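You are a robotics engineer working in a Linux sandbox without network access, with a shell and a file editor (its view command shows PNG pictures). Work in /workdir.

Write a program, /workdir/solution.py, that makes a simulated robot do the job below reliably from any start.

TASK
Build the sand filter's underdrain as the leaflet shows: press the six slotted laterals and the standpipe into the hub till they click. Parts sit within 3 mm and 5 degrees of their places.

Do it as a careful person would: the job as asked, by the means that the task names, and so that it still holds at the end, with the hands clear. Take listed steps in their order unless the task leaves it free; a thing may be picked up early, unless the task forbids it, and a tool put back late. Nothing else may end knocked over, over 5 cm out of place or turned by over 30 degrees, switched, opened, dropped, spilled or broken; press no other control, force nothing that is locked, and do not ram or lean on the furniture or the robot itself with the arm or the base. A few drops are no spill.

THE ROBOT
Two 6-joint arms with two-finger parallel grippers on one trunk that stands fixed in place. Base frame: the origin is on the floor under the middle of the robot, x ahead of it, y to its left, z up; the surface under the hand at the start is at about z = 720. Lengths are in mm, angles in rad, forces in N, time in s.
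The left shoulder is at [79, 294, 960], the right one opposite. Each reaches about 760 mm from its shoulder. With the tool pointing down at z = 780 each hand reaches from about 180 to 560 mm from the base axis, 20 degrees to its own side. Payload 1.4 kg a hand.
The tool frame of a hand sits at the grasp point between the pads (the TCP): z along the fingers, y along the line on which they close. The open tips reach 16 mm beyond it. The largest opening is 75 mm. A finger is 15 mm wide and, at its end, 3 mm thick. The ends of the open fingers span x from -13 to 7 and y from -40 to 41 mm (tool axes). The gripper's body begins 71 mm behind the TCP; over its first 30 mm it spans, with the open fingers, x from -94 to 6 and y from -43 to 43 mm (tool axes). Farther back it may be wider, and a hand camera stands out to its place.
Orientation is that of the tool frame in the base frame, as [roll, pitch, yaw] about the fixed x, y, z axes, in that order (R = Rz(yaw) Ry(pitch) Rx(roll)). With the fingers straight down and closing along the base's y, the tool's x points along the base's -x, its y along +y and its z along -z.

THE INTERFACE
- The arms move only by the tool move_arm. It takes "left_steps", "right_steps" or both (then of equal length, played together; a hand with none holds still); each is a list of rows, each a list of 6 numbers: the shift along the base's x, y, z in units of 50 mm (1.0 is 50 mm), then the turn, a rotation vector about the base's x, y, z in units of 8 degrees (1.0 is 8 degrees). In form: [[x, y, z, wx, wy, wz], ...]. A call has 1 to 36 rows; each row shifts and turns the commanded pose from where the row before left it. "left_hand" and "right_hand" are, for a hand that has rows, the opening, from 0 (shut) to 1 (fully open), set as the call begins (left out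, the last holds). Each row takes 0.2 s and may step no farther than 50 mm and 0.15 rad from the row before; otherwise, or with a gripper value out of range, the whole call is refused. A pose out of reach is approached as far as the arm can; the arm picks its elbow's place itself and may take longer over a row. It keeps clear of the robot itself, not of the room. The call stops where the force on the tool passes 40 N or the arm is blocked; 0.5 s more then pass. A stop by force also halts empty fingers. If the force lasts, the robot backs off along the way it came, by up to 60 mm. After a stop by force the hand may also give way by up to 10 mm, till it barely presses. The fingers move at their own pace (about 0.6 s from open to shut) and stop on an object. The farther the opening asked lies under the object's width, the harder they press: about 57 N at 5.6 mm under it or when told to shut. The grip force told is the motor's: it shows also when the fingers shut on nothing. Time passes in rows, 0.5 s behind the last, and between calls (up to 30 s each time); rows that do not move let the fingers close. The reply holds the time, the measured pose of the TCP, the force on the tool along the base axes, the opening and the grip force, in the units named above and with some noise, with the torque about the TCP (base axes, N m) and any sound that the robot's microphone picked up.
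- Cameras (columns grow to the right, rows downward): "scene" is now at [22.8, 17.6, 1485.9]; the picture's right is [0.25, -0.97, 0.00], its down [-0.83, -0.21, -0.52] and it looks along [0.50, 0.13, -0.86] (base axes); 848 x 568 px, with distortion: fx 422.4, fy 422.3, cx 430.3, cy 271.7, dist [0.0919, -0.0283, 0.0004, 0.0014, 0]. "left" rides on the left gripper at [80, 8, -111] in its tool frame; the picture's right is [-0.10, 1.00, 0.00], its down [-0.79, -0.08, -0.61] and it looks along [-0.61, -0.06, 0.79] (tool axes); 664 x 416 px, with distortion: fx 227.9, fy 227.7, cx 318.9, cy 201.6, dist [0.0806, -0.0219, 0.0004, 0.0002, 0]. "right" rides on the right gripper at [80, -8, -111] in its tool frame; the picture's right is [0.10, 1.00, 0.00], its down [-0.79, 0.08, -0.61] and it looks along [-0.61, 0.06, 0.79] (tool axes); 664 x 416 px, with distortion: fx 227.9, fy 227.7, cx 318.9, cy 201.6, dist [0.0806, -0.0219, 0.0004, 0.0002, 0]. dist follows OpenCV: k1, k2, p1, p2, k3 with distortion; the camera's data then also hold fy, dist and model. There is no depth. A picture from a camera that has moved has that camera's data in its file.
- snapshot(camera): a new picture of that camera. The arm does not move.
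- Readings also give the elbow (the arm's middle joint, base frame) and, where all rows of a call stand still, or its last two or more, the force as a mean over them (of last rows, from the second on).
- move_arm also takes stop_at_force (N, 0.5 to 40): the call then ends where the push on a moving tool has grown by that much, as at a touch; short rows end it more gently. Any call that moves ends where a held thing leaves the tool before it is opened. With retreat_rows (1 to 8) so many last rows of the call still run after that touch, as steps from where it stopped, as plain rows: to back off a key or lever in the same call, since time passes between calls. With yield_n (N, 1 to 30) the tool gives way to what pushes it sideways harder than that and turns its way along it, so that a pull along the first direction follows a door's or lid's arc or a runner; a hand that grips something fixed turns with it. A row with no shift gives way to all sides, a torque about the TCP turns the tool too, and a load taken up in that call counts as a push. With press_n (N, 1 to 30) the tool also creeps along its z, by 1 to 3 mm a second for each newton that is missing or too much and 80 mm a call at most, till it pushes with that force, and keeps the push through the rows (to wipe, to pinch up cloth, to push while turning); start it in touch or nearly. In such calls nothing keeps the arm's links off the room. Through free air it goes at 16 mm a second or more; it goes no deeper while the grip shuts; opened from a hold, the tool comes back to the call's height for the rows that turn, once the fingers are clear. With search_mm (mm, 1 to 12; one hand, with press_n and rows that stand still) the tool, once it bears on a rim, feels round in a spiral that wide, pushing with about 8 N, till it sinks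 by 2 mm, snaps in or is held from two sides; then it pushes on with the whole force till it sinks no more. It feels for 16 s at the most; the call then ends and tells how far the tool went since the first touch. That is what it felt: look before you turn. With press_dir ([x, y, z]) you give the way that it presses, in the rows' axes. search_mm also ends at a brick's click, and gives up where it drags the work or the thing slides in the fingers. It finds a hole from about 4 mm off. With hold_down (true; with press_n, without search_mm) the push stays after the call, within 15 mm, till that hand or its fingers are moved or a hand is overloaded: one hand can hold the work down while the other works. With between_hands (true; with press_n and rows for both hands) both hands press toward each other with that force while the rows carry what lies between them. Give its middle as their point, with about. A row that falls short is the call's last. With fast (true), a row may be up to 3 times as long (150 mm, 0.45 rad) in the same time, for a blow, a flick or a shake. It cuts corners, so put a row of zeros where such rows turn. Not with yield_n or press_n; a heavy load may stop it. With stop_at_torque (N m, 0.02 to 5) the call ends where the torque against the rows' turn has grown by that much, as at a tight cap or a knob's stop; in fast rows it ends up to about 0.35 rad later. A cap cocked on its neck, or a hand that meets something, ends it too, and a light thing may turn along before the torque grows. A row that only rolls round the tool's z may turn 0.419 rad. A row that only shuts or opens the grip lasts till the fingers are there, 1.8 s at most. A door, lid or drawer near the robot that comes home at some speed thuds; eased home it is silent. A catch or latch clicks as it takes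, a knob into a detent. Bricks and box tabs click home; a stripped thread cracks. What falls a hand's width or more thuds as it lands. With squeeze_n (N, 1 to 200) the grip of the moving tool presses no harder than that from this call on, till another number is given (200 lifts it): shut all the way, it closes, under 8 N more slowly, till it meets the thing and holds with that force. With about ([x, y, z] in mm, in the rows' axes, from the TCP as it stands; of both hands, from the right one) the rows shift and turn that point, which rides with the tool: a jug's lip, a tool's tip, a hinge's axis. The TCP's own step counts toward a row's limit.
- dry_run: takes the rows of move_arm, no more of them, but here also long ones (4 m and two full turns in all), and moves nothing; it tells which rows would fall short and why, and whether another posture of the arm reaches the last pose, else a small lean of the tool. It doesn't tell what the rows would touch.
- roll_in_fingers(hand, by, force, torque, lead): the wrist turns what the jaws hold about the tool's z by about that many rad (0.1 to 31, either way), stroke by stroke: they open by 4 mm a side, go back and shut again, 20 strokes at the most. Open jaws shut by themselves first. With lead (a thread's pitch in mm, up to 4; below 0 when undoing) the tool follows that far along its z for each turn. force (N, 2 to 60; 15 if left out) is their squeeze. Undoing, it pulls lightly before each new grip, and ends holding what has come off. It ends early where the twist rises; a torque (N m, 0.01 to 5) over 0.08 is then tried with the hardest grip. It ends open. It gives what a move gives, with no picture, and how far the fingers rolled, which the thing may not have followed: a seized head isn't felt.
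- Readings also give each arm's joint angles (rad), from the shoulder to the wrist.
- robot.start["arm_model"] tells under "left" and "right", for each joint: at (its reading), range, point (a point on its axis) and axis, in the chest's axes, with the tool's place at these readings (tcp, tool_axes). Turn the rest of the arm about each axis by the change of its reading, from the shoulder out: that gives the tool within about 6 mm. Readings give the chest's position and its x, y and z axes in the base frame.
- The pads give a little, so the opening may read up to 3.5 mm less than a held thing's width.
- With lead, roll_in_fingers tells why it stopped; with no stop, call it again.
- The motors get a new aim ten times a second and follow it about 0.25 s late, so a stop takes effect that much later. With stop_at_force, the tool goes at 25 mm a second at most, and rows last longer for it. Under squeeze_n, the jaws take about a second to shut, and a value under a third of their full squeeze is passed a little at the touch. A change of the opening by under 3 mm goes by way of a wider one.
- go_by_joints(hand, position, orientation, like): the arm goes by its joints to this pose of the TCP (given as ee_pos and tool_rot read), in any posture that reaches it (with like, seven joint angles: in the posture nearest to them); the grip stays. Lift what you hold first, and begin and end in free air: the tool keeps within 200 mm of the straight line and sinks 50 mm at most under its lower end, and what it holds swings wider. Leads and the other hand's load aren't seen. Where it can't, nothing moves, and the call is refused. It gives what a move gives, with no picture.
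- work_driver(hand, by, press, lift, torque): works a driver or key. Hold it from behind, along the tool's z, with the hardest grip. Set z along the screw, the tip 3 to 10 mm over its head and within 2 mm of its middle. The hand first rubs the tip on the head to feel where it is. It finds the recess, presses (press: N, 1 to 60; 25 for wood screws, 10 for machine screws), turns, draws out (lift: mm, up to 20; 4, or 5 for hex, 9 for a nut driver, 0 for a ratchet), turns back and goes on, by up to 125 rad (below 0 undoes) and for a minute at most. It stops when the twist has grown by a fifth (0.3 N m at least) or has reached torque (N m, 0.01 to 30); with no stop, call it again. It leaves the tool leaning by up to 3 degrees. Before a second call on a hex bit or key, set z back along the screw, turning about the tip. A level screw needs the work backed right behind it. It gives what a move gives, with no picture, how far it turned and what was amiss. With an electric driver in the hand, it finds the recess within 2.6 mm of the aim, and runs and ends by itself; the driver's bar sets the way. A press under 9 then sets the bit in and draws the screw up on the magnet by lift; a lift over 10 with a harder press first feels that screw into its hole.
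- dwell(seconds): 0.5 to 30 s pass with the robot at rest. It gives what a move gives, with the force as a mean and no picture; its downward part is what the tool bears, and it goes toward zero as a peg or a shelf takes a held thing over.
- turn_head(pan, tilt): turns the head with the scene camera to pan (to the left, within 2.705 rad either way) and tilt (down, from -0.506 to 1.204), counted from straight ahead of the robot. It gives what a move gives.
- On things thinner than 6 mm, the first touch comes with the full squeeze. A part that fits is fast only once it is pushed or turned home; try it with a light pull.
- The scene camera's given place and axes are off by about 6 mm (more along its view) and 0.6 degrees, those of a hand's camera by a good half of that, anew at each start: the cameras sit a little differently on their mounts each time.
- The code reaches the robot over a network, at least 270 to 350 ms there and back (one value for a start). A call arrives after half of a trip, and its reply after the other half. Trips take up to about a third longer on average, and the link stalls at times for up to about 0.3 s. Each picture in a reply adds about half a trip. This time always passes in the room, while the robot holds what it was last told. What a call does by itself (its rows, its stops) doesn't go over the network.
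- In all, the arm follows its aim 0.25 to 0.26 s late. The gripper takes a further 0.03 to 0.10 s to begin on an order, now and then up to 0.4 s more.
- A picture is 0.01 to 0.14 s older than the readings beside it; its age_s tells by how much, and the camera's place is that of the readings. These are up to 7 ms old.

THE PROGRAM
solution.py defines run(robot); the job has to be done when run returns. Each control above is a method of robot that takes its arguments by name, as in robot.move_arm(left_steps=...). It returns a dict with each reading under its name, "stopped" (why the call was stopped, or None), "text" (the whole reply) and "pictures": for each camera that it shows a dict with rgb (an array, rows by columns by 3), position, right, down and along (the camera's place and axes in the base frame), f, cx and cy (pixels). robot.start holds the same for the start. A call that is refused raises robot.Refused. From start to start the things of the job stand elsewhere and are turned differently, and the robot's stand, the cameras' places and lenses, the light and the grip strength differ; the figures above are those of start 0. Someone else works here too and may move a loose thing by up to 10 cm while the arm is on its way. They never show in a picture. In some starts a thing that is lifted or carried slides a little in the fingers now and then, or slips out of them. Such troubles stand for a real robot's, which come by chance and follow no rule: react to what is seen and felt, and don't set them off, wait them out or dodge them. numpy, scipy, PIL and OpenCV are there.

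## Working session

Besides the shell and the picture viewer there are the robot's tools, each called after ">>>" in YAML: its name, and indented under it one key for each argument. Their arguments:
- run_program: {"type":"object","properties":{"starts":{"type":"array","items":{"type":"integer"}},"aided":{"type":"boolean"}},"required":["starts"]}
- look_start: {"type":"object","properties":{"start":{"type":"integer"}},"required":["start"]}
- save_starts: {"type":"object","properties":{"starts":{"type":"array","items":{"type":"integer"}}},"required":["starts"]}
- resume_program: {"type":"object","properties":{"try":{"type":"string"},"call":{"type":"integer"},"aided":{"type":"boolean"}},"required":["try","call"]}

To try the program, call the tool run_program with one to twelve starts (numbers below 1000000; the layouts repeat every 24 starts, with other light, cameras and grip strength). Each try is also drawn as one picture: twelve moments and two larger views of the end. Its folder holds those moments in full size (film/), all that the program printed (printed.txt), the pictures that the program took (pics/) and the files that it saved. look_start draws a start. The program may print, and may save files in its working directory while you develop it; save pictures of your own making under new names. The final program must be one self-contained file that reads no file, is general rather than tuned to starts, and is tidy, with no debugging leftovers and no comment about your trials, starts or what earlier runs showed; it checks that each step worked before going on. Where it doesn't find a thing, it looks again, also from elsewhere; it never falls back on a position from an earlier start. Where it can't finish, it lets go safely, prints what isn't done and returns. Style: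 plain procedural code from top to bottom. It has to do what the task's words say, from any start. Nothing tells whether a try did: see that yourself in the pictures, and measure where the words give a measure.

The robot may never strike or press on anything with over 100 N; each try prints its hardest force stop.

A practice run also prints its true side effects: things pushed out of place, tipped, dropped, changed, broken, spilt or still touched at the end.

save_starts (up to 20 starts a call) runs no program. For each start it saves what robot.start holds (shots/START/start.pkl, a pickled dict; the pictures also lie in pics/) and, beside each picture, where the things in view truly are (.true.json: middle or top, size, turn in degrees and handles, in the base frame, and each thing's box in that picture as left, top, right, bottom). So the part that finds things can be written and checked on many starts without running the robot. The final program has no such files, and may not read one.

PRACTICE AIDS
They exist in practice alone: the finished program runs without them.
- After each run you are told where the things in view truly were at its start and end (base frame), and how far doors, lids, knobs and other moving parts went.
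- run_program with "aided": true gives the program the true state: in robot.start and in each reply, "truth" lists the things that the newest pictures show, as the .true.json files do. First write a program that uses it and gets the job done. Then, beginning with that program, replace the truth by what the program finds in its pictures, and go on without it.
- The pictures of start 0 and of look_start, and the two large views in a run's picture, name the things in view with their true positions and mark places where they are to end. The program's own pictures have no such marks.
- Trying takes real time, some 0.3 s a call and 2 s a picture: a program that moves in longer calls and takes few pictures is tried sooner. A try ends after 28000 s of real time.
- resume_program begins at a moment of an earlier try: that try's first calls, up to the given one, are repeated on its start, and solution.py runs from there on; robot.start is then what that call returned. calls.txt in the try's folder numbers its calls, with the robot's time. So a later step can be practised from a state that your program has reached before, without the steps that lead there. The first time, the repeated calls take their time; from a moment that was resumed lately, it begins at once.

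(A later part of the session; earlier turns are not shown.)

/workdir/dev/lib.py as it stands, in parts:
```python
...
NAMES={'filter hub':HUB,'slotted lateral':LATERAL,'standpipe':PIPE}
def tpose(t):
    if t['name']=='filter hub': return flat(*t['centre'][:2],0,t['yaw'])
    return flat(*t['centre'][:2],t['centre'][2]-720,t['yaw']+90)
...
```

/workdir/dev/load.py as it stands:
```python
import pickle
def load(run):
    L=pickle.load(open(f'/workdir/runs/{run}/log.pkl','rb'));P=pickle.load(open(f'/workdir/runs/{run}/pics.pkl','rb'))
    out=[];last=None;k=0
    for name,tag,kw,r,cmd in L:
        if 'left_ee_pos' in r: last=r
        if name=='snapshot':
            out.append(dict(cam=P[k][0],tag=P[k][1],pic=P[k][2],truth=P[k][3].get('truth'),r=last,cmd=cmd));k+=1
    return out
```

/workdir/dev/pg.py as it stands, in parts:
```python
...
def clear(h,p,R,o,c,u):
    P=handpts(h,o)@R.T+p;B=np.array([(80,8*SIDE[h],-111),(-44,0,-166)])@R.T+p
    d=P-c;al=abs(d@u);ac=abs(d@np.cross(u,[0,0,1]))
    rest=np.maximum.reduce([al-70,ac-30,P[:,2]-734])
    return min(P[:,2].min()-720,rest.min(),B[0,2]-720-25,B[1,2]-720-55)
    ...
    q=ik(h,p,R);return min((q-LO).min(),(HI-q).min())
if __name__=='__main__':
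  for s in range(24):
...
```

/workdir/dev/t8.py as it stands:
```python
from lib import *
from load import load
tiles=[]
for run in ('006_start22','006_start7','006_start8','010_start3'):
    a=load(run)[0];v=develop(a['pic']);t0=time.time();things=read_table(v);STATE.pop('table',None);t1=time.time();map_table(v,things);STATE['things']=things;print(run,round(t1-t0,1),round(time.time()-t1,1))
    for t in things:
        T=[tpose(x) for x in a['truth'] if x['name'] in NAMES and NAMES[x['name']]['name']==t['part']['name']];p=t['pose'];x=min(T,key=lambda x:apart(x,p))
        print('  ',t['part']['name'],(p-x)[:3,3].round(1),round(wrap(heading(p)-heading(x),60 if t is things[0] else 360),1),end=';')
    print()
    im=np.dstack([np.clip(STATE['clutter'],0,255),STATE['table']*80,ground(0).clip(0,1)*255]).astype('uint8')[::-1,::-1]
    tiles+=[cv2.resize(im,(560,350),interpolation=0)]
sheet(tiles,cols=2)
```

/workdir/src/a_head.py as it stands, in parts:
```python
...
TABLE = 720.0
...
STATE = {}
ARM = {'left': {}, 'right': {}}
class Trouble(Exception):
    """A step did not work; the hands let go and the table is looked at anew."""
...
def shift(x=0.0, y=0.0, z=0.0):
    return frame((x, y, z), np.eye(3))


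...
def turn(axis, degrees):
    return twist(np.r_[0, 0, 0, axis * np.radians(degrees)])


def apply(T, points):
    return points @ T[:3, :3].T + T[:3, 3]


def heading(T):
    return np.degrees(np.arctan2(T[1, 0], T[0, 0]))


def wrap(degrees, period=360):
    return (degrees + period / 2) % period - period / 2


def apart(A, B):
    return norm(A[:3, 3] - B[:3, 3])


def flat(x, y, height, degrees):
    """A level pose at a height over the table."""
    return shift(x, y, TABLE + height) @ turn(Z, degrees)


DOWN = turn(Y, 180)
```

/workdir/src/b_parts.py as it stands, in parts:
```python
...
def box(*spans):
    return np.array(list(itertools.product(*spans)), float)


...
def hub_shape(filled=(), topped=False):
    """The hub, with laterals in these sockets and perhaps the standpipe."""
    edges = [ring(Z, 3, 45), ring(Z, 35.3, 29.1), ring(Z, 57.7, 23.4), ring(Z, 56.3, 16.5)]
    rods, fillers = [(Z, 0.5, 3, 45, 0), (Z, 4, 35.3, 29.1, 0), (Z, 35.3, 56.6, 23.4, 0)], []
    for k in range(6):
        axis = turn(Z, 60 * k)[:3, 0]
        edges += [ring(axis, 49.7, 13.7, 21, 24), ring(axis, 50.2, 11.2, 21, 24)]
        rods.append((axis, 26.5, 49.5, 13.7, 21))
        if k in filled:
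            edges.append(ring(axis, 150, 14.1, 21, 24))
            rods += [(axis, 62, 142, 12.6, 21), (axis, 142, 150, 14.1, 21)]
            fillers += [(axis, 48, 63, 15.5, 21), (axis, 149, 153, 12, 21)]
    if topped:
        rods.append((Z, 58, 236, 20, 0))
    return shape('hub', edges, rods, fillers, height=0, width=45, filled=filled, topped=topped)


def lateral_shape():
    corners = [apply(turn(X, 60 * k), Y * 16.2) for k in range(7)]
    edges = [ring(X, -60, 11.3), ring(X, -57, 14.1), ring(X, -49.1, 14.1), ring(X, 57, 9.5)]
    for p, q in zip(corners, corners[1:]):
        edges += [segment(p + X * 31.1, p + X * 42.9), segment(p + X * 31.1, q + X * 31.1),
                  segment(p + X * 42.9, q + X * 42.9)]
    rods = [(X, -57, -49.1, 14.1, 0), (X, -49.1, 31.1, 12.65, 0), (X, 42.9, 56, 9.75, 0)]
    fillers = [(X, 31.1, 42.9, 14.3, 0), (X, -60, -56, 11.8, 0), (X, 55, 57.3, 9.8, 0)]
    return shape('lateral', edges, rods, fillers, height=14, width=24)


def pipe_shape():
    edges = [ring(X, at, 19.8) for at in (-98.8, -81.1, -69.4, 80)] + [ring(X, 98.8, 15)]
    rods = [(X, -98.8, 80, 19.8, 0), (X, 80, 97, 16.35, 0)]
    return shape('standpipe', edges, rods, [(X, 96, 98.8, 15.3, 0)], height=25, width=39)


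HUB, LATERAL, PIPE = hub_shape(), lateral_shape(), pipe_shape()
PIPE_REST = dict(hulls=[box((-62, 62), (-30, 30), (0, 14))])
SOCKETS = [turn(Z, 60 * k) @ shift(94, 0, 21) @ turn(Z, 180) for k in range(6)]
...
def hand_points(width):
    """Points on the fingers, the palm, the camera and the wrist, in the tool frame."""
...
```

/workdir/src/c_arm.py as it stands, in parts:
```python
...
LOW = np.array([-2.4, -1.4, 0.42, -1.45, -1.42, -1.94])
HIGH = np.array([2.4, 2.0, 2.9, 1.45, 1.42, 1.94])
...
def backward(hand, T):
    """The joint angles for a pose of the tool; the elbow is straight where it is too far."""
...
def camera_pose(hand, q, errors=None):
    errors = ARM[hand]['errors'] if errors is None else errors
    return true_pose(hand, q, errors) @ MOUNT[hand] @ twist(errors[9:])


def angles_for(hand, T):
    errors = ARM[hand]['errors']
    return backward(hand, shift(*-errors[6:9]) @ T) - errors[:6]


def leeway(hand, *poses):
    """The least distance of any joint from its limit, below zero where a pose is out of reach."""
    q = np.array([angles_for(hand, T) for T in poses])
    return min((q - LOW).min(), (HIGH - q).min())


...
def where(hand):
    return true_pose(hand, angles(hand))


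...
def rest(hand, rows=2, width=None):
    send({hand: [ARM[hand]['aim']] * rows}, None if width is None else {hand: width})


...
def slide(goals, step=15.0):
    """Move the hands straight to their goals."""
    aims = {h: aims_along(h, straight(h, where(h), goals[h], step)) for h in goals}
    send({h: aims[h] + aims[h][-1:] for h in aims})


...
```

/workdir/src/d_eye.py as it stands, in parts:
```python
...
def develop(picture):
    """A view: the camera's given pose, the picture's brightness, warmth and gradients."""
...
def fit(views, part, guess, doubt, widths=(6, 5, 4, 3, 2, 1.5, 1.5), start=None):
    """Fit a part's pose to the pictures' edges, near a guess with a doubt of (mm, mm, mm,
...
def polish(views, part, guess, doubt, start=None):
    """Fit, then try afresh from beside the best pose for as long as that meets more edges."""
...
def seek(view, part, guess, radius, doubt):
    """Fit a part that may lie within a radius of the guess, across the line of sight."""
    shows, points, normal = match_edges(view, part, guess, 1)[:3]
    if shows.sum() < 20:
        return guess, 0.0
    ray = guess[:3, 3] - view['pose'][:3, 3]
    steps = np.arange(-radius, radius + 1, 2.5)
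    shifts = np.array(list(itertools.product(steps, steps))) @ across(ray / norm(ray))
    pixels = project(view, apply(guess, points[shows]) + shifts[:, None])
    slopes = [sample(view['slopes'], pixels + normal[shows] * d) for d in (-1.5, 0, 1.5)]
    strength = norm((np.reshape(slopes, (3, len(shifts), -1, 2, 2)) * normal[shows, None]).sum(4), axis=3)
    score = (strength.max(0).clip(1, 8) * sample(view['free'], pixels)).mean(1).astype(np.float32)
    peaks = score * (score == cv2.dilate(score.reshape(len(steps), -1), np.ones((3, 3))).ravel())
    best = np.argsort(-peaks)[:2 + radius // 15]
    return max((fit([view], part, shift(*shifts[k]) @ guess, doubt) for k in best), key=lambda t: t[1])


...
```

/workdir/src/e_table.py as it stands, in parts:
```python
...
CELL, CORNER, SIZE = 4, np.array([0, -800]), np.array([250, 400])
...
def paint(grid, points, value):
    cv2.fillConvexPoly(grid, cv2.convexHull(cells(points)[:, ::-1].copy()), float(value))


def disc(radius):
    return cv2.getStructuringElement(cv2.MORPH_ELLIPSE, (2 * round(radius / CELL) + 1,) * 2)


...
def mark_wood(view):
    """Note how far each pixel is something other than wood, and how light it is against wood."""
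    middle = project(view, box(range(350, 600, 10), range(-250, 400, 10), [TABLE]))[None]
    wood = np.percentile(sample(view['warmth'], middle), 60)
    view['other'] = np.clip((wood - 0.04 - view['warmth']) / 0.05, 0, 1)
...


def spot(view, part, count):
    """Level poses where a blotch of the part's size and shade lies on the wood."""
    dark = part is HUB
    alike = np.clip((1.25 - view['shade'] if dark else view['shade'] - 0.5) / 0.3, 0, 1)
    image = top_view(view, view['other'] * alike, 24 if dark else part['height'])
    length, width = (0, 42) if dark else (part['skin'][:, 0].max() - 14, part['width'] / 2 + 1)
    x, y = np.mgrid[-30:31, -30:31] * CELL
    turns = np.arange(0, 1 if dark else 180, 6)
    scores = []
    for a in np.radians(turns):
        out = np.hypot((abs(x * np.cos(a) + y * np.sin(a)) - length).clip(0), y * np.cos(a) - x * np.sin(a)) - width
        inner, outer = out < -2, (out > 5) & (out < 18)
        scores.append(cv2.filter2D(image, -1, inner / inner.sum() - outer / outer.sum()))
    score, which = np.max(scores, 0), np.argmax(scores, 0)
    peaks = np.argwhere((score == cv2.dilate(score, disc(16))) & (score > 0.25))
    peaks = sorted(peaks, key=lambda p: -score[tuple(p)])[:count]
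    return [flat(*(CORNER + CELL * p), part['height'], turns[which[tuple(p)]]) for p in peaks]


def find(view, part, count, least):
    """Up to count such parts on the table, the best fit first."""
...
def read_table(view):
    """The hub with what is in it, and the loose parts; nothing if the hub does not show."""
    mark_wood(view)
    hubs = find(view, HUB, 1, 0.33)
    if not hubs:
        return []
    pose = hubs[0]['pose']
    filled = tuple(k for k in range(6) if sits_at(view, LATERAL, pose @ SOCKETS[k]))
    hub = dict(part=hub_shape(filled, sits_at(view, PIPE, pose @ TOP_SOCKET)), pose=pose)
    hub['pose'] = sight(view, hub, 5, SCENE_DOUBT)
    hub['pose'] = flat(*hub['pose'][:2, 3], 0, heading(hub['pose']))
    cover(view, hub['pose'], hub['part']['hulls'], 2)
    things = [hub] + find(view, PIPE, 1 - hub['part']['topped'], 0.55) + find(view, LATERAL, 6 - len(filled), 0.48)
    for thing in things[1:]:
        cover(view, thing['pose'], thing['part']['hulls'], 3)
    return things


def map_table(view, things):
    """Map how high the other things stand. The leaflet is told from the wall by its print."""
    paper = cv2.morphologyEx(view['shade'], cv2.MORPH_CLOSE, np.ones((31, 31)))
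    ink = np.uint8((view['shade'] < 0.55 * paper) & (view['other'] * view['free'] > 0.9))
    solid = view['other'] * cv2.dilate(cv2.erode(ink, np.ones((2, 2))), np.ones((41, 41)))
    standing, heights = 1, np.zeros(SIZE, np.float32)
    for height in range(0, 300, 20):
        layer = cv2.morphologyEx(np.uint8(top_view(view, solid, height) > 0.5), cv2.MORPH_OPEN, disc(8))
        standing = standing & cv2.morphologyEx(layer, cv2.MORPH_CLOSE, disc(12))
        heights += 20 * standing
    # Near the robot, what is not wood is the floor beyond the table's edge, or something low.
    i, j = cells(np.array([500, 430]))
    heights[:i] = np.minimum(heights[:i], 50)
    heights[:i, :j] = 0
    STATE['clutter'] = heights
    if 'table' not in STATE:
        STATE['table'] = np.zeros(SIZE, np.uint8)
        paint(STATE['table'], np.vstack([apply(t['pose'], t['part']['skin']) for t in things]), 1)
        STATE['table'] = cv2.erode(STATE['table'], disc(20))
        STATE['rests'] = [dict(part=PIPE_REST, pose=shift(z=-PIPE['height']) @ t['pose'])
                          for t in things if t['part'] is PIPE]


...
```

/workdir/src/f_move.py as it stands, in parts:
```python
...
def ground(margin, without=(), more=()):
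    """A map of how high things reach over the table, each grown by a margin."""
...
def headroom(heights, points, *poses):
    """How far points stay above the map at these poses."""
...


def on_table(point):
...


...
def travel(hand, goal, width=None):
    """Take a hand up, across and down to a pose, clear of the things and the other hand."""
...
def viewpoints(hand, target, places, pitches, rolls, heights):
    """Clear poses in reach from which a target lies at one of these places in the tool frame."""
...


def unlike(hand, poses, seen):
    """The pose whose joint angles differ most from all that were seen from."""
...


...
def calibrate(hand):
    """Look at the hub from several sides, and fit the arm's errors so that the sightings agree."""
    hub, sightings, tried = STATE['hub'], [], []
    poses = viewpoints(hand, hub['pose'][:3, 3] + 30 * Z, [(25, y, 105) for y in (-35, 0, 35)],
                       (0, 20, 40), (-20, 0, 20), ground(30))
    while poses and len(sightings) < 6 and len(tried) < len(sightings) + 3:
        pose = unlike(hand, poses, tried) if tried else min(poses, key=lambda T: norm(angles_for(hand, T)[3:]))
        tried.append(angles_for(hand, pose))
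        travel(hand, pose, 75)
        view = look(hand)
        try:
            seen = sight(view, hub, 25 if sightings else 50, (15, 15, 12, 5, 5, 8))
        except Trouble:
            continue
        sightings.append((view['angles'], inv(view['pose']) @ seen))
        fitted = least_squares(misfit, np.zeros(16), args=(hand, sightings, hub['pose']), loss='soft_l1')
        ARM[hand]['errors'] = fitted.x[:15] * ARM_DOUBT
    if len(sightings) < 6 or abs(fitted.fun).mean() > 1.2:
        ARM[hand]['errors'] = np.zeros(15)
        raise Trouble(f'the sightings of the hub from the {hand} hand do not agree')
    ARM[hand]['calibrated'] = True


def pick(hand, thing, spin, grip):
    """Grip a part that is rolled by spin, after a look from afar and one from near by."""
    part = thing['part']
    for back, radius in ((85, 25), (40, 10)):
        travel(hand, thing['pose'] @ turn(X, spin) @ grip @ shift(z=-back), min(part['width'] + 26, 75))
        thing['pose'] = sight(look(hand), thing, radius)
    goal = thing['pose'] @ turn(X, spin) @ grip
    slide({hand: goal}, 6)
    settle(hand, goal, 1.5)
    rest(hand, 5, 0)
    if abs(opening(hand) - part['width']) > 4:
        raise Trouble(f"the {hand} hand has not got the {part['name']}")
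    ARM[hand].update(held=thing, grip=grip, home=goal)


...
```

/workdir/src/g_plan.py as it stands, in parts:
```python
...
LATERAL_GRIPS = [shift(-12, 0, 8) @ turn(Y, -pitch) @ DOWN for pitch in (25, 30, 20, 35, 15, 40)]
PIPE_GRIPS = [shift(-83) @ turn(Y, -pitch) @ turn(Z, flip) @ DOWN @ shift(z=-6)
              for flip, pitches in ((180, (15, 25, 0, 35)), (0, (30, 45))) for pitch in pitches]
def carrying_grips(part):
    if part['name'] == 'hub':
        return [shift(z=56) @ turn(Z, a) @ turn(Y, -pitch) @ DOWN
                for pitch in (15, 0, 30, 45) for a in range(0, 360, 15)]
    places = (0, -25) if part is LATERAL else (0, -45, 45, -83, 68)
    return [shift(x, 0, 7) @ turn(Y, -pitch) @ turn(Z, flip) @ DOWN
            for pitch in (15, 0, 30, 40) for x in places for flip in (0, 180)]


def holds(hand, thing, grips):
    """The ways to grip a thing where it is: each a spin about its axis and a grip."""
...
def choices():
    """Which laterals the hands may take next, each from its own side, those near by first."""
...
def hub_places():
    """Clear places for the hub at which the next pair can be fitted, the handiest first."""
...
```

View /tmp/a.png

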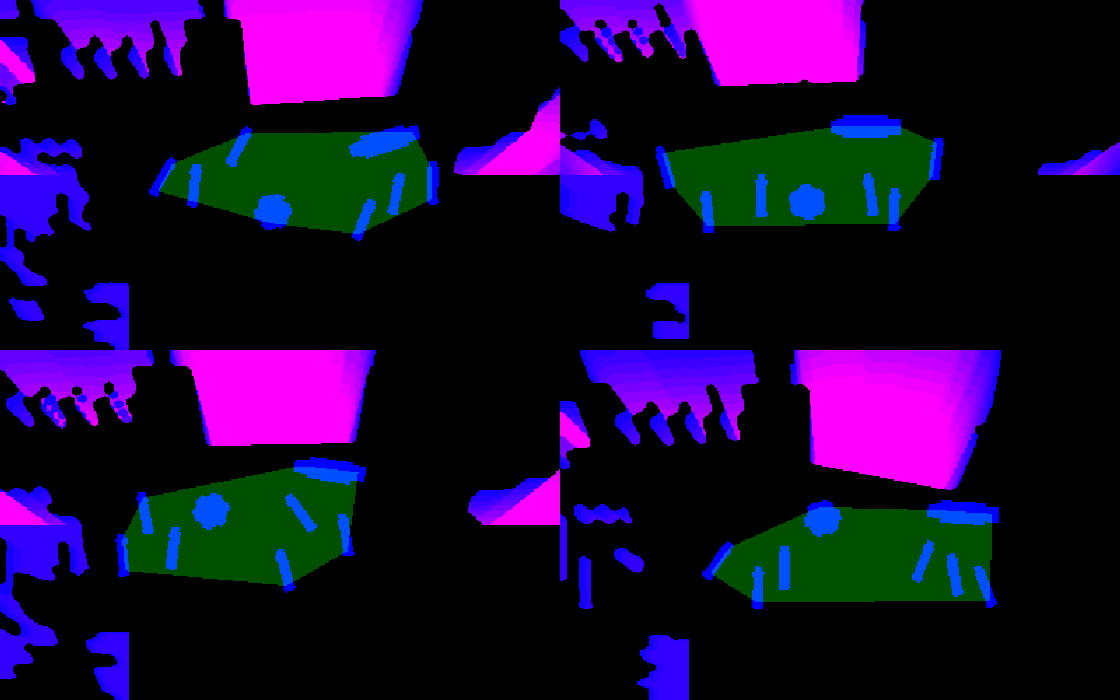

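```bash
cd /workdir/dev; cat > t9.py <<'E'
from lib import *
from load import load
for run in ('006_start22','006_start7','006_start8','010_start3'):
  a=load(run)[0];v=develop(a['pic']);mark_wood(v)
  T=[tpose(x) for x in a['truth'] if x['name']=='slotted lateral']
  for g in spot(v,LATERAL,11):
    x=min(T,key=lambda x:apart(x,g))
    if apart(x,g)>30: print('   false',max(seek(v,LATERAL,g@turn(Z,a),10,SCENE_DOUBT)[1] for a in (0,180)).round(2),end='');continue
    if abs(wrap(heading(g)-heading(x)))>90: g=g@turn(Z,180)
    print(run,(g-x)[:2,3],round(wrap(heading(g)-heading(x))),np.array([seek(v,LATERAL,g@turn(Z,a),10,SCENE_DOUBT)[1] for a in (0,180)]),np.array([fit([v],LATERAL,g@turn(Z,a),SCENE_DOUBT,(5,3,2,1.5,1.5))[1] for a in (0,180)]),np.array([polish([v],LATERAL,g@turn(Z,a),SCENE_DOUBT)[1] for a in (0,180)]))
  print()
E
python t9.py
```

```text
006_start22 [-2.  5.] 0 [0.64 0.55] [0.64 0.55] [0.64 0.55]
006_start22 [-4.  8.] -1 [0.68 0.53] [0.69 0.54] [0.69 0.54]
006_start22 [0. 6.] -1 [0.65 0.49] [0.64 0.48] [0.64 0.49]
006_start22 [-3.  9.] -1 [0.7  0.62] [0.7  0.61] [0.7  0.62]
006_start22 [-3.  6.] -1 [0.72 0.63] [0.71 0.63] [0.71 0.62]
006_start22 [-2.  5.] 1 [0.66 0.58] [0.67 0.6 ] [0.67 0.6 ]
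   false 0.32   false 0.24   false 0.16   false 0.4   false 0.43
006_start7 [-1.  5.] 1 [0.61 0.49] [0.61 0.49] [0.61 0.49]
006_start7 [1. 6.] 0 [0.55 0.52] [0.62 0.51] [0.62 0.52]
006_start7 [-1.  7.] 1 [0.67 0.56] [0.67 0.53] [0.67 0.58]
006_start7 [2. 4.] -2 [0.56 0.47] [0.62 0.47] [0.62 0.47]
006_start7 [-1.  4.] 2 [0.68 0.54] [0.68 0.54] [0.68 0.54]
006_start7 [ 1. 10.] 1 [0.67 0.56] [0.67 0.56] [0.67 0.56]
   false 0.26   false 0.22   false 0.27   false 0.24   false 0.21
006_start8 [ 4. -4.] -2 [0.61 0.48] [0.6  0.48] [0.6  0.48]
006_start8 [ 4. -3.] 0 [0.66 0.57] [0.67 0.57] [0.66 0.56]
006_start8 [ 6. -3.] -3 [0.67 0.6 ] [0.68 0.6 ] [0.69 0.6 ]
006_start8 [ 6. -4.] 0 [0.66 0.56] [0.64 0.56] [0.65 0.57]
006_start8 [2. 0.] 2 [0.7  0.58] [0.7  0.58] [0.7  0.57]
006_start8 [5. 0.] 2 [0.7  0.63] [0.7  0.63] [0.7  0.63]
   false 0.48   false 0.58   false 0.49   false 0.28   false 0.27
010_start3 [-5.  6.] -3 [0.66 0.52] [0.66 0.52] [0.66 0.53]
010_start3 [-3. 10.] 0 [0.62 0.52] [0.62 0.52] [0.63 0.52]
010_start3 [-3. 12.] 1 [0.62 0.51] [0.63 0.51] [0.63 0.51]
010_start3 [-7.  4.] -1 [0.7  0.51] [0.7  0.52] [0.7  0.52]
010_start3 [-8.  8.] -3 [0.72 0.53] [0.72 0.52] [0.72 0.53]
010_start3 [-1. 17.] -2 [0.65 0.57] [0.65 0.57] [0.65 0.56]
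   false 0.47   false 0.43   false 0.47   false 0.18   false 0.34
```

```bash
cd /workdir; python - <<'E'
s=open('/workdir/src/d_eye.py').read()
s=s.replace("""    best = np.argsort(-peaks)[:2 + radius // 15]
    return max((fit([view], part, shift(*shifts[k]) @ guess, doubt) for k in best), key=lambda t: t[1])""","""    best = [np.zeros(3), *shifts[np.argsort(-peaks)[:2 + radius // 15]]]
    return max((fit([view], part, shift(*s) @ guess, doubt) for s in best), key=lambda t: t[1])""")
open('/workdir/src/d_eye.py','w').write(s)
s=open('/workdir/src/e_table.py').read()
old=s[s.index("    cover(view, hub['pose'], hub['part']['hulls'], 2)"):s.index("def map_table")]
s=s.replace(old,'''    cover(view, hub['pose'], hub['part']['hulls'], 2)
    things = [hub]
    for part, count, least in ((PIPE, 1 - hub['part']['topped'], 0.6), (LATERAL, 6 - len(filled), 0.5)):
        for thing in find(view, part, count, least) if count else ():
            cover(view, thing['pose'], part['hulls'], 2)
            things.append(thing)
    return things


''')
s=s.replace("""    score, which = np.max(scores, 0), np.argmax(scores, 0)
""","""    score, which = np.max(scores, 0), np.argmax(scores, 0)
    x, y = np.indices(SIZE) * CELL + CORNER[:, None, None]
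    score[(x < 200) | (np.hypot(x - 60, abs(y) - 300) > 830) | (abs(y) > 660)] = 0
""")
open('/workdir/src/e_table.py','w').write(s)
E
cd dev; python t8.py | tr ';' '\n' | awk '{printf "%s ", $0} /^$/{print ""}' | cut -c1-420
cat > sim.py <<'E'
# kinematic dry run of the planner with true poses
from lib import *
import lay_t
class R:
    class Refused(Exception): pass
    def __init__(s): s.start={}
Q={};LOG=[];W={}
def motor_angles(h): return Q[h].copy()
def angles(h): return Q[h].copy()
OPEN={h:75 for h in ARM}
def opening(h): return OPEN[h]
def aims_along(h,path): return list(path)
def lean(h,f): return np.zeros(6)
def send(aims,grips=None):
    for h in aims:
        for q in aims[h]:
            if (q<LOW-.06).any() or (q>HIGH+.06).any(): LOG.append('LIMIT')
        Q[h]=aims[h][-1];ARM[h]['aim']=Q[h];W['rows']=W.get('rows',0)+len(aims[h])
    for h,w in (grips or {}).items(): OPEN[h]=w if w else W.get('width',0)
def settle(h,goal,*a):
    if apart(where(h),goal)>5: raise Trouble('settle')
def look(c): return dict(angles=Q[c].copy(),pose=camera_pose(c,Q[c]),tool=where(c))
def cover(*a): pass
def sight(v,t,*a): W['width']=t['part']['width'];return t['pose']
def sight_grip(h): pass
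def calibrate(h):
    poses=viewpoints(h,STATE['hub']['pose'][:3,3]+30*Z,[(25,y,105) for y in (-35,0,35)],(0,20,40),(-20,0,20),ground(30));LOG.append(f'cal{h[0]}{len(poses)}')
    if not poses: raise Trouble('cal')
    tried=[]
    for i in range(6):
        p=unlike(h,poses,tried) if tried else poses[0];tried.append(angles_for(h,p));travel(h,p,75)
    ARM[h]['calibrated']=True
def seek(v,p,g,*a): return g,1
def polish(v,p,g,*a): return g,1
def press(seats,f):
    slide({h:seats[h]@ARM[h]['grip'] for h in seats});STATE['clicks']=2;hub=STATE['hub'];f=set(hub['part']['filled']);top=False
    for h in seats:
        t=ARM[h]['held'];W['things']=[x for x in W['things'] if x is not t]
        if t['part'] is PIPE: top=True
        else: f.add(min(range(6),key=lambda k:apart(hub['pose']@SOCKETS[k],seats[h])))
    W['new']=hub_shape(tuple(sorted(f)),top);LOG.append('PIPE' if top else 'pair')
def draw_back(s,w): return 0
_carry=carry
def carry(t,goals):
    r=_carry(t,goals)
    if r: LOG.append(f"{t['part']['name'][:3]}>{t['pose'][0,3]:.0f},{t['pose'][1,3]:.0f}")
    return r
def survey():
    if 'new' in W: W['things'][0]['part']=W.pop('new')
    for t in W['things']: t['pose']=flat(*t['pose'][:2,3],t['part']['height'] if t['part'] is not PIPE else max(20,t['pose'][2,3]-720),heading(t['pose']))
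    STATE['things']=list(W['things']);STATE['hub']=W['things'][0];STATE['clutter']=W['clutter']
    if 'table' not in STATE:
        STATE['table']=np.zeros(SIZE,np.uint8);paint(STATE['table'],np.vstack([apply(t['pose'],t['part']['skin']) for t in W['things']]),1);STATE['table']=cv2.erode(STATE['table'],disc(20))
        STATE['rests']=[dict(part=PIPE_REST,pose=shift(z=-PIPE['height'])@t['pose']) for t in W['things'] if t['part'] is PIPE]
    if W.get('disturb'): W.pop('disturb')()
_print=print
def print(*a): LOG.append('['+' '.join(map(str,a)).replace('6 of the 6 laterals are in the hub, and the standpipe is.','OK')+']')
def one(s,seed=None):
    T=lay_t.layout(s);W.clear();LOG.clear();rng=np.random.default_rng(seed or 0)
    things=[dict(part=NAMES[t['name']],pose=flat(*t['centre'][:2],NAMES[t['name']]['height'],heading(tpose(t)))) for t in T if t['name'] in NAMES];things.sort(key=lambda t:t['part'] is not HUB)
    W['things']=things;W['clutter']=np.zeros(SIZE,np.float32)
    for t in T:
        if t['name']=='leaflet' and t['centre'][1]<500:
            F=flat(*t['centre'][:2],0,t['yaw']);F=F if F[0,1]>0 else F@turn(Z,180)
            paint(W['clutter'],apply(F,box((-200,200),(-t['size'][1]/2-lay_t.FOOT,300),(0,))),280)
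    if seed:
        def disturb():
            for _ in range(200):
                t=things[rng.integers(len(things))];a=rng.uniform(0,6.28);r=rng.uniform(40,100)
                p=shift(r*np.cos(a),r*np.sin(a))@t['pose']@turn(Z,rng.uniform(-180,180) if seed%2 else rng.uniform(-20,20))
                if headroom(ground(8,[t]),t['part']['skin'],p)>-2 and on_table(p[:3,3]): t['pose']=p;LOG.append(f"(moved {t['part']['name'][:3]} {p[0,3]:.0f},{p[1,3]:.0f},{heading(p):.0f})");return
        W['disturb']=disturb
    for h in ARM: Q[h]=backward(h,PARK[h]);OPEN[h]=75
    t0=time.time();run(R());_print(s,seed or '',round(time.time()-t0),W['rows'],' '.join(LOG),flush=True)
if __name__=='__main__':
    for s in eval(sys.argv[1]): one(*s) if isinstance(s,tuple) else one(s)
E
cat > lay_t.py <<'E'
import json,glob
FOOT=0
def layout(s):
    T={}
    for f in glob.glob(f'/workdir/shots/{s}/pics/*.true.json'):
        d=json.load(open(f));d=d if isinstance(d,list) else d.get('things',d)
        for t in d: T[(t['name'],tuple(t['centre']))]=t
    return list(T.values())
E
python - <<'E'
import lay_t,collections
for s in range(24):
    T=lay_t.layout(s);c=collections.Counter(t['name'] for t in T);print(s,c['filter hub'],c['slotted lateral'],c['standpipe'],[(t['centre'],t['size'],t['yaw'],t['tilt']) for t in T if t['name']=='leaflet'] if s in (3,7,8,22) else c['leaflet'],end=' | ')
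E
```

```text
006_start22 4.2 0.1    hub [1.  5.1 0. ] 0.2    standpipe [ 2.2  5.4 -3. ] -0.2    lateral [-0.4  4.2  0. ] 0.3    lateral [0.6 7.1 0. ] -0.2    lateral [1.  5.9 0. ] 0.5    lateral [0.8 6.3 0. ] 0.6    lateral [3.3 6.5 0. ] -0.9    lateral [1.2 5.2 0. ] -0.2  
006_start7 4.1 0.1    hub [-1.6  4.3  0. ] 0.4    standpipe [-1.5  5.1 -3. ] 0.0    lateral [2.5 3.7 0. ] 1.4    lateral [-1.2  6.   0. ] -0.5    lateral [-0.7  5.5  0. ] -0.4    lateral [1.5 3.6 0. ] 1.0    lateral [0.6 4.3 0. ] 0.1    lateral [0.7 5.3 0. ] -0.3  
006_start8 4.1 0.1    hub [ 5.4 -2.6  0. ] -0.2    standpipe [ 5.5 -3.9 -3. ] 1.1    lateral [ 4.3 -3.3  0. ] 0.2    lateral [ 5.6 -1.5  0. ] -0.2    lateral [ 6.1 -3.4  0. ] 0.3    lateral [ 6.7 -1.9  0. ] 0.3    lateral [ 4.2 -3.6  0. ] -0.4    lateral [ 6.8 -2.3  0. ] 0.4  
010_start3 4.1 0.1    hub [-4.4  8.8  0. ] -0.0    standpipe [-2.9  5.5 -3. ] -1.5    lateral [-6.  8.  0.] -0.3    lateral [-6.2  9.2  0. ] 1.3    lateral [-3.7  6.2  0. ] 1.0    lateral [-2.9 11.1  0. ] -1.4    lateral [-2.1 11.   0. ] -0.9    lateral [ 2.3 10.4  0. ] 0.7  
0 1 6 1 0 | 1 1 6 1 0 | 2 1 6 1 0 | 3 1 6 1 [] | 4 1 6 1 0 | 5 1 6 1 0 | 6 1 6 1 0 | 7 1 6 1 [] | 8 1 6 1 [] | 9 1 6 1 0 | 10 1 6 1 0 | 11 1 6 1 0 | 12 1 6 1 0 | 13 1 6 1 0 | 14 1 6 1 0 | 15 1 6 1 0 | 16 1 6 1 0 | 17 1 6 1 0 | 18 1 6 1 0 | 19 1 6 1 0 | 20 1 6 1 1 | 21 1 6 1 0 | 22 1 6 1 [] | 23 1 6 1 0 | 
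```

```bash
cd /workdir/dev; python - <<'E'
s=open('sim.py').read()
i=s.index("    for t in T:\n        if t['name']=='leaflet'");j=s.index("    if seed:")
s=s[:i]+'''    P=np.vstack([apply(t['pose'],t['part']['skin']) for t in things]);pp=[t for t in things if t['part'] is PIPE][0]['pose'];yc=pp[1,3]+140
    xf=P[abs(P[:,1]-yc)<210,0].max()+40;paint(W['clutter'],box((xf,990),(yc-190,yc+190),(0,)),280)
'''+s[j:]
open('sim.py','w').write(s)
E
(python sim.py "range(0,24,2)" > /tmp/s0.txt 2>&1 &  python sim.py "range(1,24,2)" > /tmp/s1.txt 2>&1; wait); cat /tmp/s0.txt /tmp/s1.txt | cut -c1-330
```

```text
Traceback (most recent call last):
  File "/workdir/dev/sim.py", line 74, in <module>
    for s in eval(sys.argv[1]): one(*s) if isinstance(s,tuple) else one(s)
                                                                    ~~~^^^
  File "/workdir/dev/sim.py", line 72, in one
    t0=time.time();run(R());_print(s,seed or '',round(time.time()-t0),W['rows'],' '.join(LOG),flush=True)
                   ~~~^^^^^
  File "h_task.py", line 198, in run
  File "c_arm.py", line 63, in motor_angles
KeyError: 'left_joint angles'
Traceback (most recent call last):
  File "/workdir/dev/sim.py", line 74, in <module>
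    for s in eval(sys.argv[1]): one(*s) if isinstance(s,tuple) else one(s)
                                                                    ~~~^^^
  File "/workdir/dev/sim.py", line 72, in one
    t0=time.time();run(R());_print(s,seed or '',round(time.time()-t0),W['rows'],' '.join(LOG),flush=True)
                   ~~~^^^^^
  File "h_task.py", line 198, in run
  File "c_arm.py", line 63, in motor_angles
KeyError: 'left_joint angles'
```

```bash
cd /workdir/dev; sed -i "s/^from lib import \*/exec(open('lib.py').read())/" sim.py; export OMP_NUM_THREADS=1 OPENBLAS_NUM_THREADS=1
(timeout 550 python sim.py "range(0,24,2)" > /tmp/s0.txt 2>&1 &  timeout 550 python sim.py "range(1,24,2)" > /tmp/s1.txt 2>&1; wait); cat /tmp/s0.txt /tmp/s1.txt | cut -c1-330
```

```text
0  2 1747 call172 hub>420,60 calr144 pair hub>420,60 pair hub>420,60 pair PIPE [OK]
2  2 1776 call182 calr156 pair pair hub>400,20 pair sta>420,-210 PIPE [OK]
4  109 1453 call207 calr63 pair hub>460,40 pair hub>460,40 pair [Trouble: there is no way to fit the standpipe] [Trouble: there is no way to fit the standpipe] [Trouble: there is no way to fit the standpipe] [Trouble: there is no way to fit the standpipe] [Trouble: there is no way to fit the standpipe] [Trouble: there is no way 
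6  71 1554 call138 hub>480,40 calr128 pair hub>480,40 pair hub>480,40 pair [Trouble: there is no way to fit the standpipe] [Trouble: there is no way to fit the standpipe] [Trouble: there is no way to fit the standpipe] [Trouble: there is no way to fit the standpipe] [Trouble: there is no way to fit the standpipe] [Trouble: there
8  3 1742 call160 hub>420,100 calr128 pair hub>400,60 pair hub>400,40 pair PIPE [OK]
10  7 4585 call128 hub>440,60 calr138 pair hub>440,40 pair hub>440,40 pair [Trouble: the left hand has no clear way] [Trouble: the left hand has no clear way] [Trouble: the left hand has no clear way] [Trouble: the left hand has no clear way] [Trouble: the left hand has no clear way] [Trouble: the left hand has no clear way] [Tr
12  2 1646 call166 calr59 pair hub>400,40 pair hub>400,40 pair PIPE [OK]
14  123 1525 call160 hub>440,40 calr144 pair hub>440,40 pair hub>440,40 pair [Trouble: there is no way to fit the standpipe] [Trouble: there is no way to fit the standpipe] [Trouble: there is no way to fit the standpipe] [Trouble: there is no way to fit the standpipe] [Trouble: there is no way to fit the standpipe] [Trouble: the
16  7 3408 call184 calr112 pair hub>420,40 pair lat>450,-300 lat>480,-330 lat>450,-300 lat>480,-330 lat>450,-300 lat>480,-330 lat>450,-300 lat>480,-330 lat>450,-300 lat>480,-330 lat>450,-300 lat>480,-330 lat>450,-300 lat>480,-330 lat>450,-300 lat>480,-330 lat>450,-300 lat>480,-330 lat>450,-300 lat>480,-330 lat>450,-300 lat>480,-
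18  125 1457 call203 calr144 pair hub>400,40 pair hub>400,40 pair [Trouble: there is no way to fit the standpipe] [Trouble: there is no way to fit the standpipe] [Trouble: there is no way to fit the standpipe] [Trouble: there is no way to fit the standpipe] [Trouble: there is no way to fit the standpipe] [Trouble: there is no wa
20  4 1709 call219 hub>400,60 calr155 pair hub>400,60 pair hub>400,40 pair PIPE [OK]
22  2 1676 call184 calr172 pair hub>400,20 pair hub>400,20 pair PIPE [OK]
1  122 1448 call130 calr182 pair hub>400,20 pair hub>400,20 pair [Trouble: there is no way to fit the standpipe] [Trouble: there is no way to fit the standpipe] [Trouble: there is no way to fit the standpipe] [Trouble: there is no way to fit the standpipe] [Trouble: there is no way to fit the standpipe] [Trouble: there is no way
3  5 1741 call132 hub>420,40 calr152 pair hub>400,40 pair hub>400,40 pair PIPE [OK]
5  4 1797 call207 hub>400,100 calr138 pair hub>400,40 pair hub>400,40 pair PIPE [OK]
7  1 1619 call203 calr138 pair pair hub>400,40 pair PIPE [OK]
9  2 1710 call198 calr37 pair hub>400,60 pair hub>400,40 pair PIPE [OK]
11  4 1743 call158 hub>400,20 calr166 pair hub>400,20 pair hub>400,20 pair PIPE [OK]
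13  2 1812 call164 calr144 pair hub>440,40 pair hub>440,40 pair sta>510,-210 PIPE [OK]
15  3 1685 call136 hub>400,40 calr162 pair pair hub>400,40 pair PIPE [OK]
17  4 1765 call219 hub>420,40 calr156 pair hub>400,40 pair hub>360,60 pair PIPE [OK]
19  109 1439 call156 calr75 pair hub>420,20 pair hub>420,20 pair [Trouble: there is no way to fit the standpipe] [Trouble: there is no way to fit the standpipe] [Trouble: there is no way to fit the standpipe] [Trouble: there is no way to fit the standpipe] [Trouble: there is no way to fit the standpipe] [Trouble: there is no way
21  2 1712 call152 calr102 pair hub>400,40 pair hub>400,40 pair PIPE [OK]
23  2 1674 call182 calr124 pair hub>400,40 pair hub>400,40 pair PIPE [OK]
```

```bash
cd /workdir/dev; cat > d1.py <<'E'
exec(open('sim.py').read().split("if __name__")[0])
def run(r):
    STATE.clear();STATE.update(things=[],rests=[]);survey();W['rows']=0
    t=[t for t in STATE['things'] if t['part'] is PIPE][0];STATE['things']=[t];H=ground(8,[t]);_print('pipe',t['pose'][:2,3],round(heading(t['pose'])))
    for hand in ('right',):
      for gi,g in enumerate(PIPE_GRIPS):
        row=[]
        for spin in range(-45,46,15):
            P=[t['pose']@turn(X,spin)@g@shift(z=-b) for b in (0,40,85)]
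            row.append(f"{spin}:{leeway(hand,P[0]):.2f}/{leeway(hand,*P):.2f}/{headroom(H,hand_points(65),*P):.0f}")
        _print('   ',gi,*[r for r in row[:7] if float(r.split('/')[0].split(':')[1])>-.1])
for s in (1,4,6,14,18,19): one(s)
E
python d1.py
```

```text
pipe [ 641. -351.] 105
    0
    1
    2 -45:0.65/0.65/-7 -30:0.00/0.00/-1
    3
    4
    5
1  0 0 
pipe [ 744. -179.] 109
    0
    1
    2
    3
    4
    5
4  0 0 
pipe [ 766. -239.] 79
    0 -45:0.28/0.28/-8
    1
    2 -45:0.28/0.27/-7
    3
    4 -45:0.44/0.40/-17
    5 -45:0.27/0.27/-15
6  0 0 
pipe [ 738. -149.] 79
    0 -45:0.23/0.23/-20 -30:0.12/0.12/-3
    1 -45:0.26/0.26/-18 -30:-0.02/-0.02/-4
    2 -45:0.17/0.14/-7 -30:-0.03/-0.03/-1
    3 -45:0.28/0.28/-23
    4 -45:0.57/0.54/-17 -30:0.20/0.20/-11
    5 -45:0.54/0.45/-15 -30:0.24/0.24/-8
14  0 0 
pipe [ 720. -188.] 96
    0 -45:0.22/0.22/-8
    1
    2 -45:0.48/0.48/-7
    3
    4 -45:0.23/0.13/-17
    5
18  0 0 
pipe [ 702. -256.] 107
    0
    1
    2 -45:0.21/0.21/-7
    3
    4
    5
19  0 0 
```

```bash
cd /workdir; python - <<'E'
import re
def sub(f,*pairs):
    s=open('/workdir/src/'+f).read()
    for a,b in zip(pairs[::2],pairs[1::2]):
        assert a in s,(f,a); s=s.replace(a,b)
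    open('/workdir/src/'+f,'w').write(s)
sub('b_parts.py',"height=0, width=45,","height=0, width=45, span=72,","height=14, width=24)","height=14, width=24, span=50)","height=25, width=39)","height=28, width=39, span=51)")
sub('g_plan.py',"part['width'] + 26","part['span']","shift(-83) @ turn(Y, -pitch) @ turn(Z, flip) @ DOWN @ shift(z=-6)","shift(-86) @ turn(Y, -pitch) @ turn(Z, flip) @ DOWN @ shift(z=-8)",
 "(0, -45, 45, -83, 68)","(0, -45, 45, -86)","shift(x, 0, 7) @","shift(x, 0, 8) @")
sub('f_move.py',"min(part['width'] + 26, 75)","part['span']")
sub('e_table.py',"""                          for t in things if t['part'] is PIPE]
""","""                          for t in things if t['part'] is PIPE]
    for thing in things:
        if thing['part'] is PIPE and all(apart(thing['pose'], rest['pose']) > 45 for rest in STATE['rests']):
            thing['pose'][2, 3] = TABLE + 20
""")
E
cat > dev/edit.py <<'E'
def sub(f,*pairs):
    s=open('/workdir/src/'+f).read()
    for a,b in zip(pairs[::2],pairs[1::2]):
        assert a in s,(f,a); s=s.replace(a,b)
    open('/workdir/src/'+f,'w').write(s)
def swap(f,start,end,new):
    s=open('/workdir/src/'+f).read();i=s.index(start);j=s.index(end,i+1) if end else len(s)
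    open('/workdir/src/'+f,'w').write(s[:i]+new+s[j:])
E
cd dev; sed -i 's/hand_points(65)/hand_points(51)/; s/range(-45,46,15)/range(-50,-19,5)/' d1.py; python d1.py; python - <<'E'
import lay_t
for s in (16,): print([(t['name'][:4],t['centre'][:2],t['yaw']+90) for t in lay_t.layout(s) if t['name'] in('filter hub','slotted lateral','standpipe')])
E
```

```text
pipe [ 641. -351.] 105
    0 -50:0.11/0.11/-0
    1
    2 -50:0.75/0.75/1 -45:0.65/0.65/2 -40:0.51/0.51/4 -35:0.32/0.32/5 -30:-0.05/-0.05/7
    3
    4
    5
1  0 0 
pipe [ 744. -179.] 109
    0
    1
    2
    3
    4
    5
4  0 0 
pipe [ 766. -239.] 79
    0 -50:0.34/0.34/-0 -45:0.32/0.32/1 -40:0.00/0.00/2
    1 -50:0.26/0.26/-5 -45:-0.01/-0.01/-1
    2 -50:0.29/0.28/1 -45:0.29/0.28/2 -40:0.22/0.22/4
    3
    4 -50:0.45/0.39/-10 -45:0.45/0.40/-1 -40:0.26/0.26/1
    5 -50:0.40/0.29/-1 -45:0.29/0.28/0 -40:-0.04/-0.04/2
6  0 0 
pipe [ 738. -149.] 79
    0 -50:0.24/0.24/-0 -45:0.23/0.23/1 -40:0.22/0.22/2 -35:0.21/0.21/4 -30:0.16/0.16/5
    1 -50:0.27/0.27/-5 -45:0.26/0.26/-1 -40:0.25/0.25/2 -35:0.25/0.25/3 -30:0.04/0.04/5
    2 -50:0.18/0.16/1 -45:0.17/0.14/2 -40:0.16/0.13/4 -35:0.15/0.13/5 -30:0.04/0.04/7
    3 -50:0.29/0.29/-17 -45:0.29/0.29/-14 -40:0.28/0.28/-12 -35:0.14/0.14/-9
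    4 -50:0.55/0.52/-1 -45:0.57/0.53/0 -40:0.58/0.54/2 -35:0.48/0.48/3 -30:0.24/0.24/5
    5 -50:0.52/0.44/-1 -45:0.53/0.45/0 -40:0.55/0.45/2 -35:0.48/0.45/3 -30:0.26/0.26/5
14  0 0 
pipe [ 720. -188.] 96
    0 -50:0.42/0.42/-0 -45:0.23/0.23/1
    1
    2 -50:0.47/0.47/1 -45:0.48/0.48/2 -40:0.38/0.38/4 -35:0.05/0.05/5
    3
    4 -50:0.23/0.13/-1 -45:0.22/0.12/0 -40:0.21/0.11/2
    5 -50:0.10/-0.10/-1
18  0 0 
pipe [ 702. -256.] 107
    0
    1
    2 -50:0.41/0.41/1 -45:0.21/0.21/2
    3
    4
    5
19  0 0 
[('filt', [452.0, 100.0], 239.0), ('slot', [424.0, 354.0], -2.0), ('slot', [437.0, 273.0], 15.0), ('slot', [642.0, 87.0], 35.0), ('slot', [465.0, -194.0], 24.0), ('slot', [482.0, -269.0], 0.0), ('slot', [508.0, -393.0], 17.0), ('stan', [646.0, -325.0], 73.0)]
```

```bash
cd /workdir/dev; cat > d2.py <<'E'
exec(open('sim.py').read().split("if __name__")[0])
def clear_a_lateral():
    hub=STATE['hub'];_print([(t['part']['name'],t['pose'][:2,3],round(heading(t['pose']))) for t in STATE['things']],hub['part']['filled'])
    _print([[(t['pose'][:2,3] if t else None,len(g)) for t,g in c] for c in choices()]);P=list(hub_places());_print(len(P),[(p[:2,3],round(heading(p))) for p in P[:5]])
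    _print([len(holds(h,hub,carrying_grips(hub['part']))) for h in ARM]);raise SystemExit
one(16)
E
python d2.py
```

```text
[('hub', array([420.,  40.]), 90), ('lateral', array([642.,  87.]), 35), ('lateral', array([ 508., -393.]), 17), ('standpipe', array([ 646., -325.]), 73)] (0, 2, 3, 5)
[[(None, 6), (array([ 508., -393.]), 6)]]
0 []
[54, 39]
```

```bash
cd /workdir/dev; cat > d3.py <<'E'
exec(open('lib.py').read())
import lay_t
for s in range(24):
    L=sorted([tpose(t) for t in lay_t.layout(s) if t['name']=='slotted lateral'],key=lambda T:T[1,3])
    for i,T in enumerate(L):
        h='right' if i<3 else 'left'
        lw=lambda h,x,p,sp=0,f=0:leeway(h,*[T@turn(X,sp)@shift(x,0,8)@turn(Y,-p)@turn(Z,f)@DOWN@shift(z=-b) for b in (0,40,85)])
        best=max(lw(h,-12,p) for p in (15,20,25,30,35,40))
        if best<.25:
            print(s,h,T[:2,3],round(heading(T)),round(best,2))
            for hh in ARM:
              for x in (-12,-25,-38):
                print('    ',hh,x,np.array([lw(hh,x,p) for p in (0,15,25,35,45)]),'spin',np.array([max(lw(hh,x,p,sp) for p in (15,25,35)) for sp in (-20,-10,10,20)]))
E
python d3.py
```

```text
16 left [642.  87.] 35 -0.18
     left -12 [-0.18 -0.18 -0.18 -0.18 -0.18] spin [ 0.68  0.28 -0.18 -0.18]
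     left -25 [-0.18 -0.18 -0.18 -0.18  0.  ] spin [ 0.74  0.37 -0.18 -0.18]
     left -38 [-0.18 -0.18 -0.18 -0.18  0.14] spin [ 0.79  0.45 -0.18 -0.18]
     right -12 [-0.18 -0.18 -0.18 -0.18 -0.18] spin [-0.18 -0.18 -0.18 -0.18]
     right -25 [-0.18 -0.18 -0.18 -0.18 -0.07] spin [-0.18 -0.18 -0.18 -0.18]
     right -38 [-0.18 -0.18 -0.18 -0.18  0.28] spin [-0.18 -0.18 -0.18 -0.18]
```

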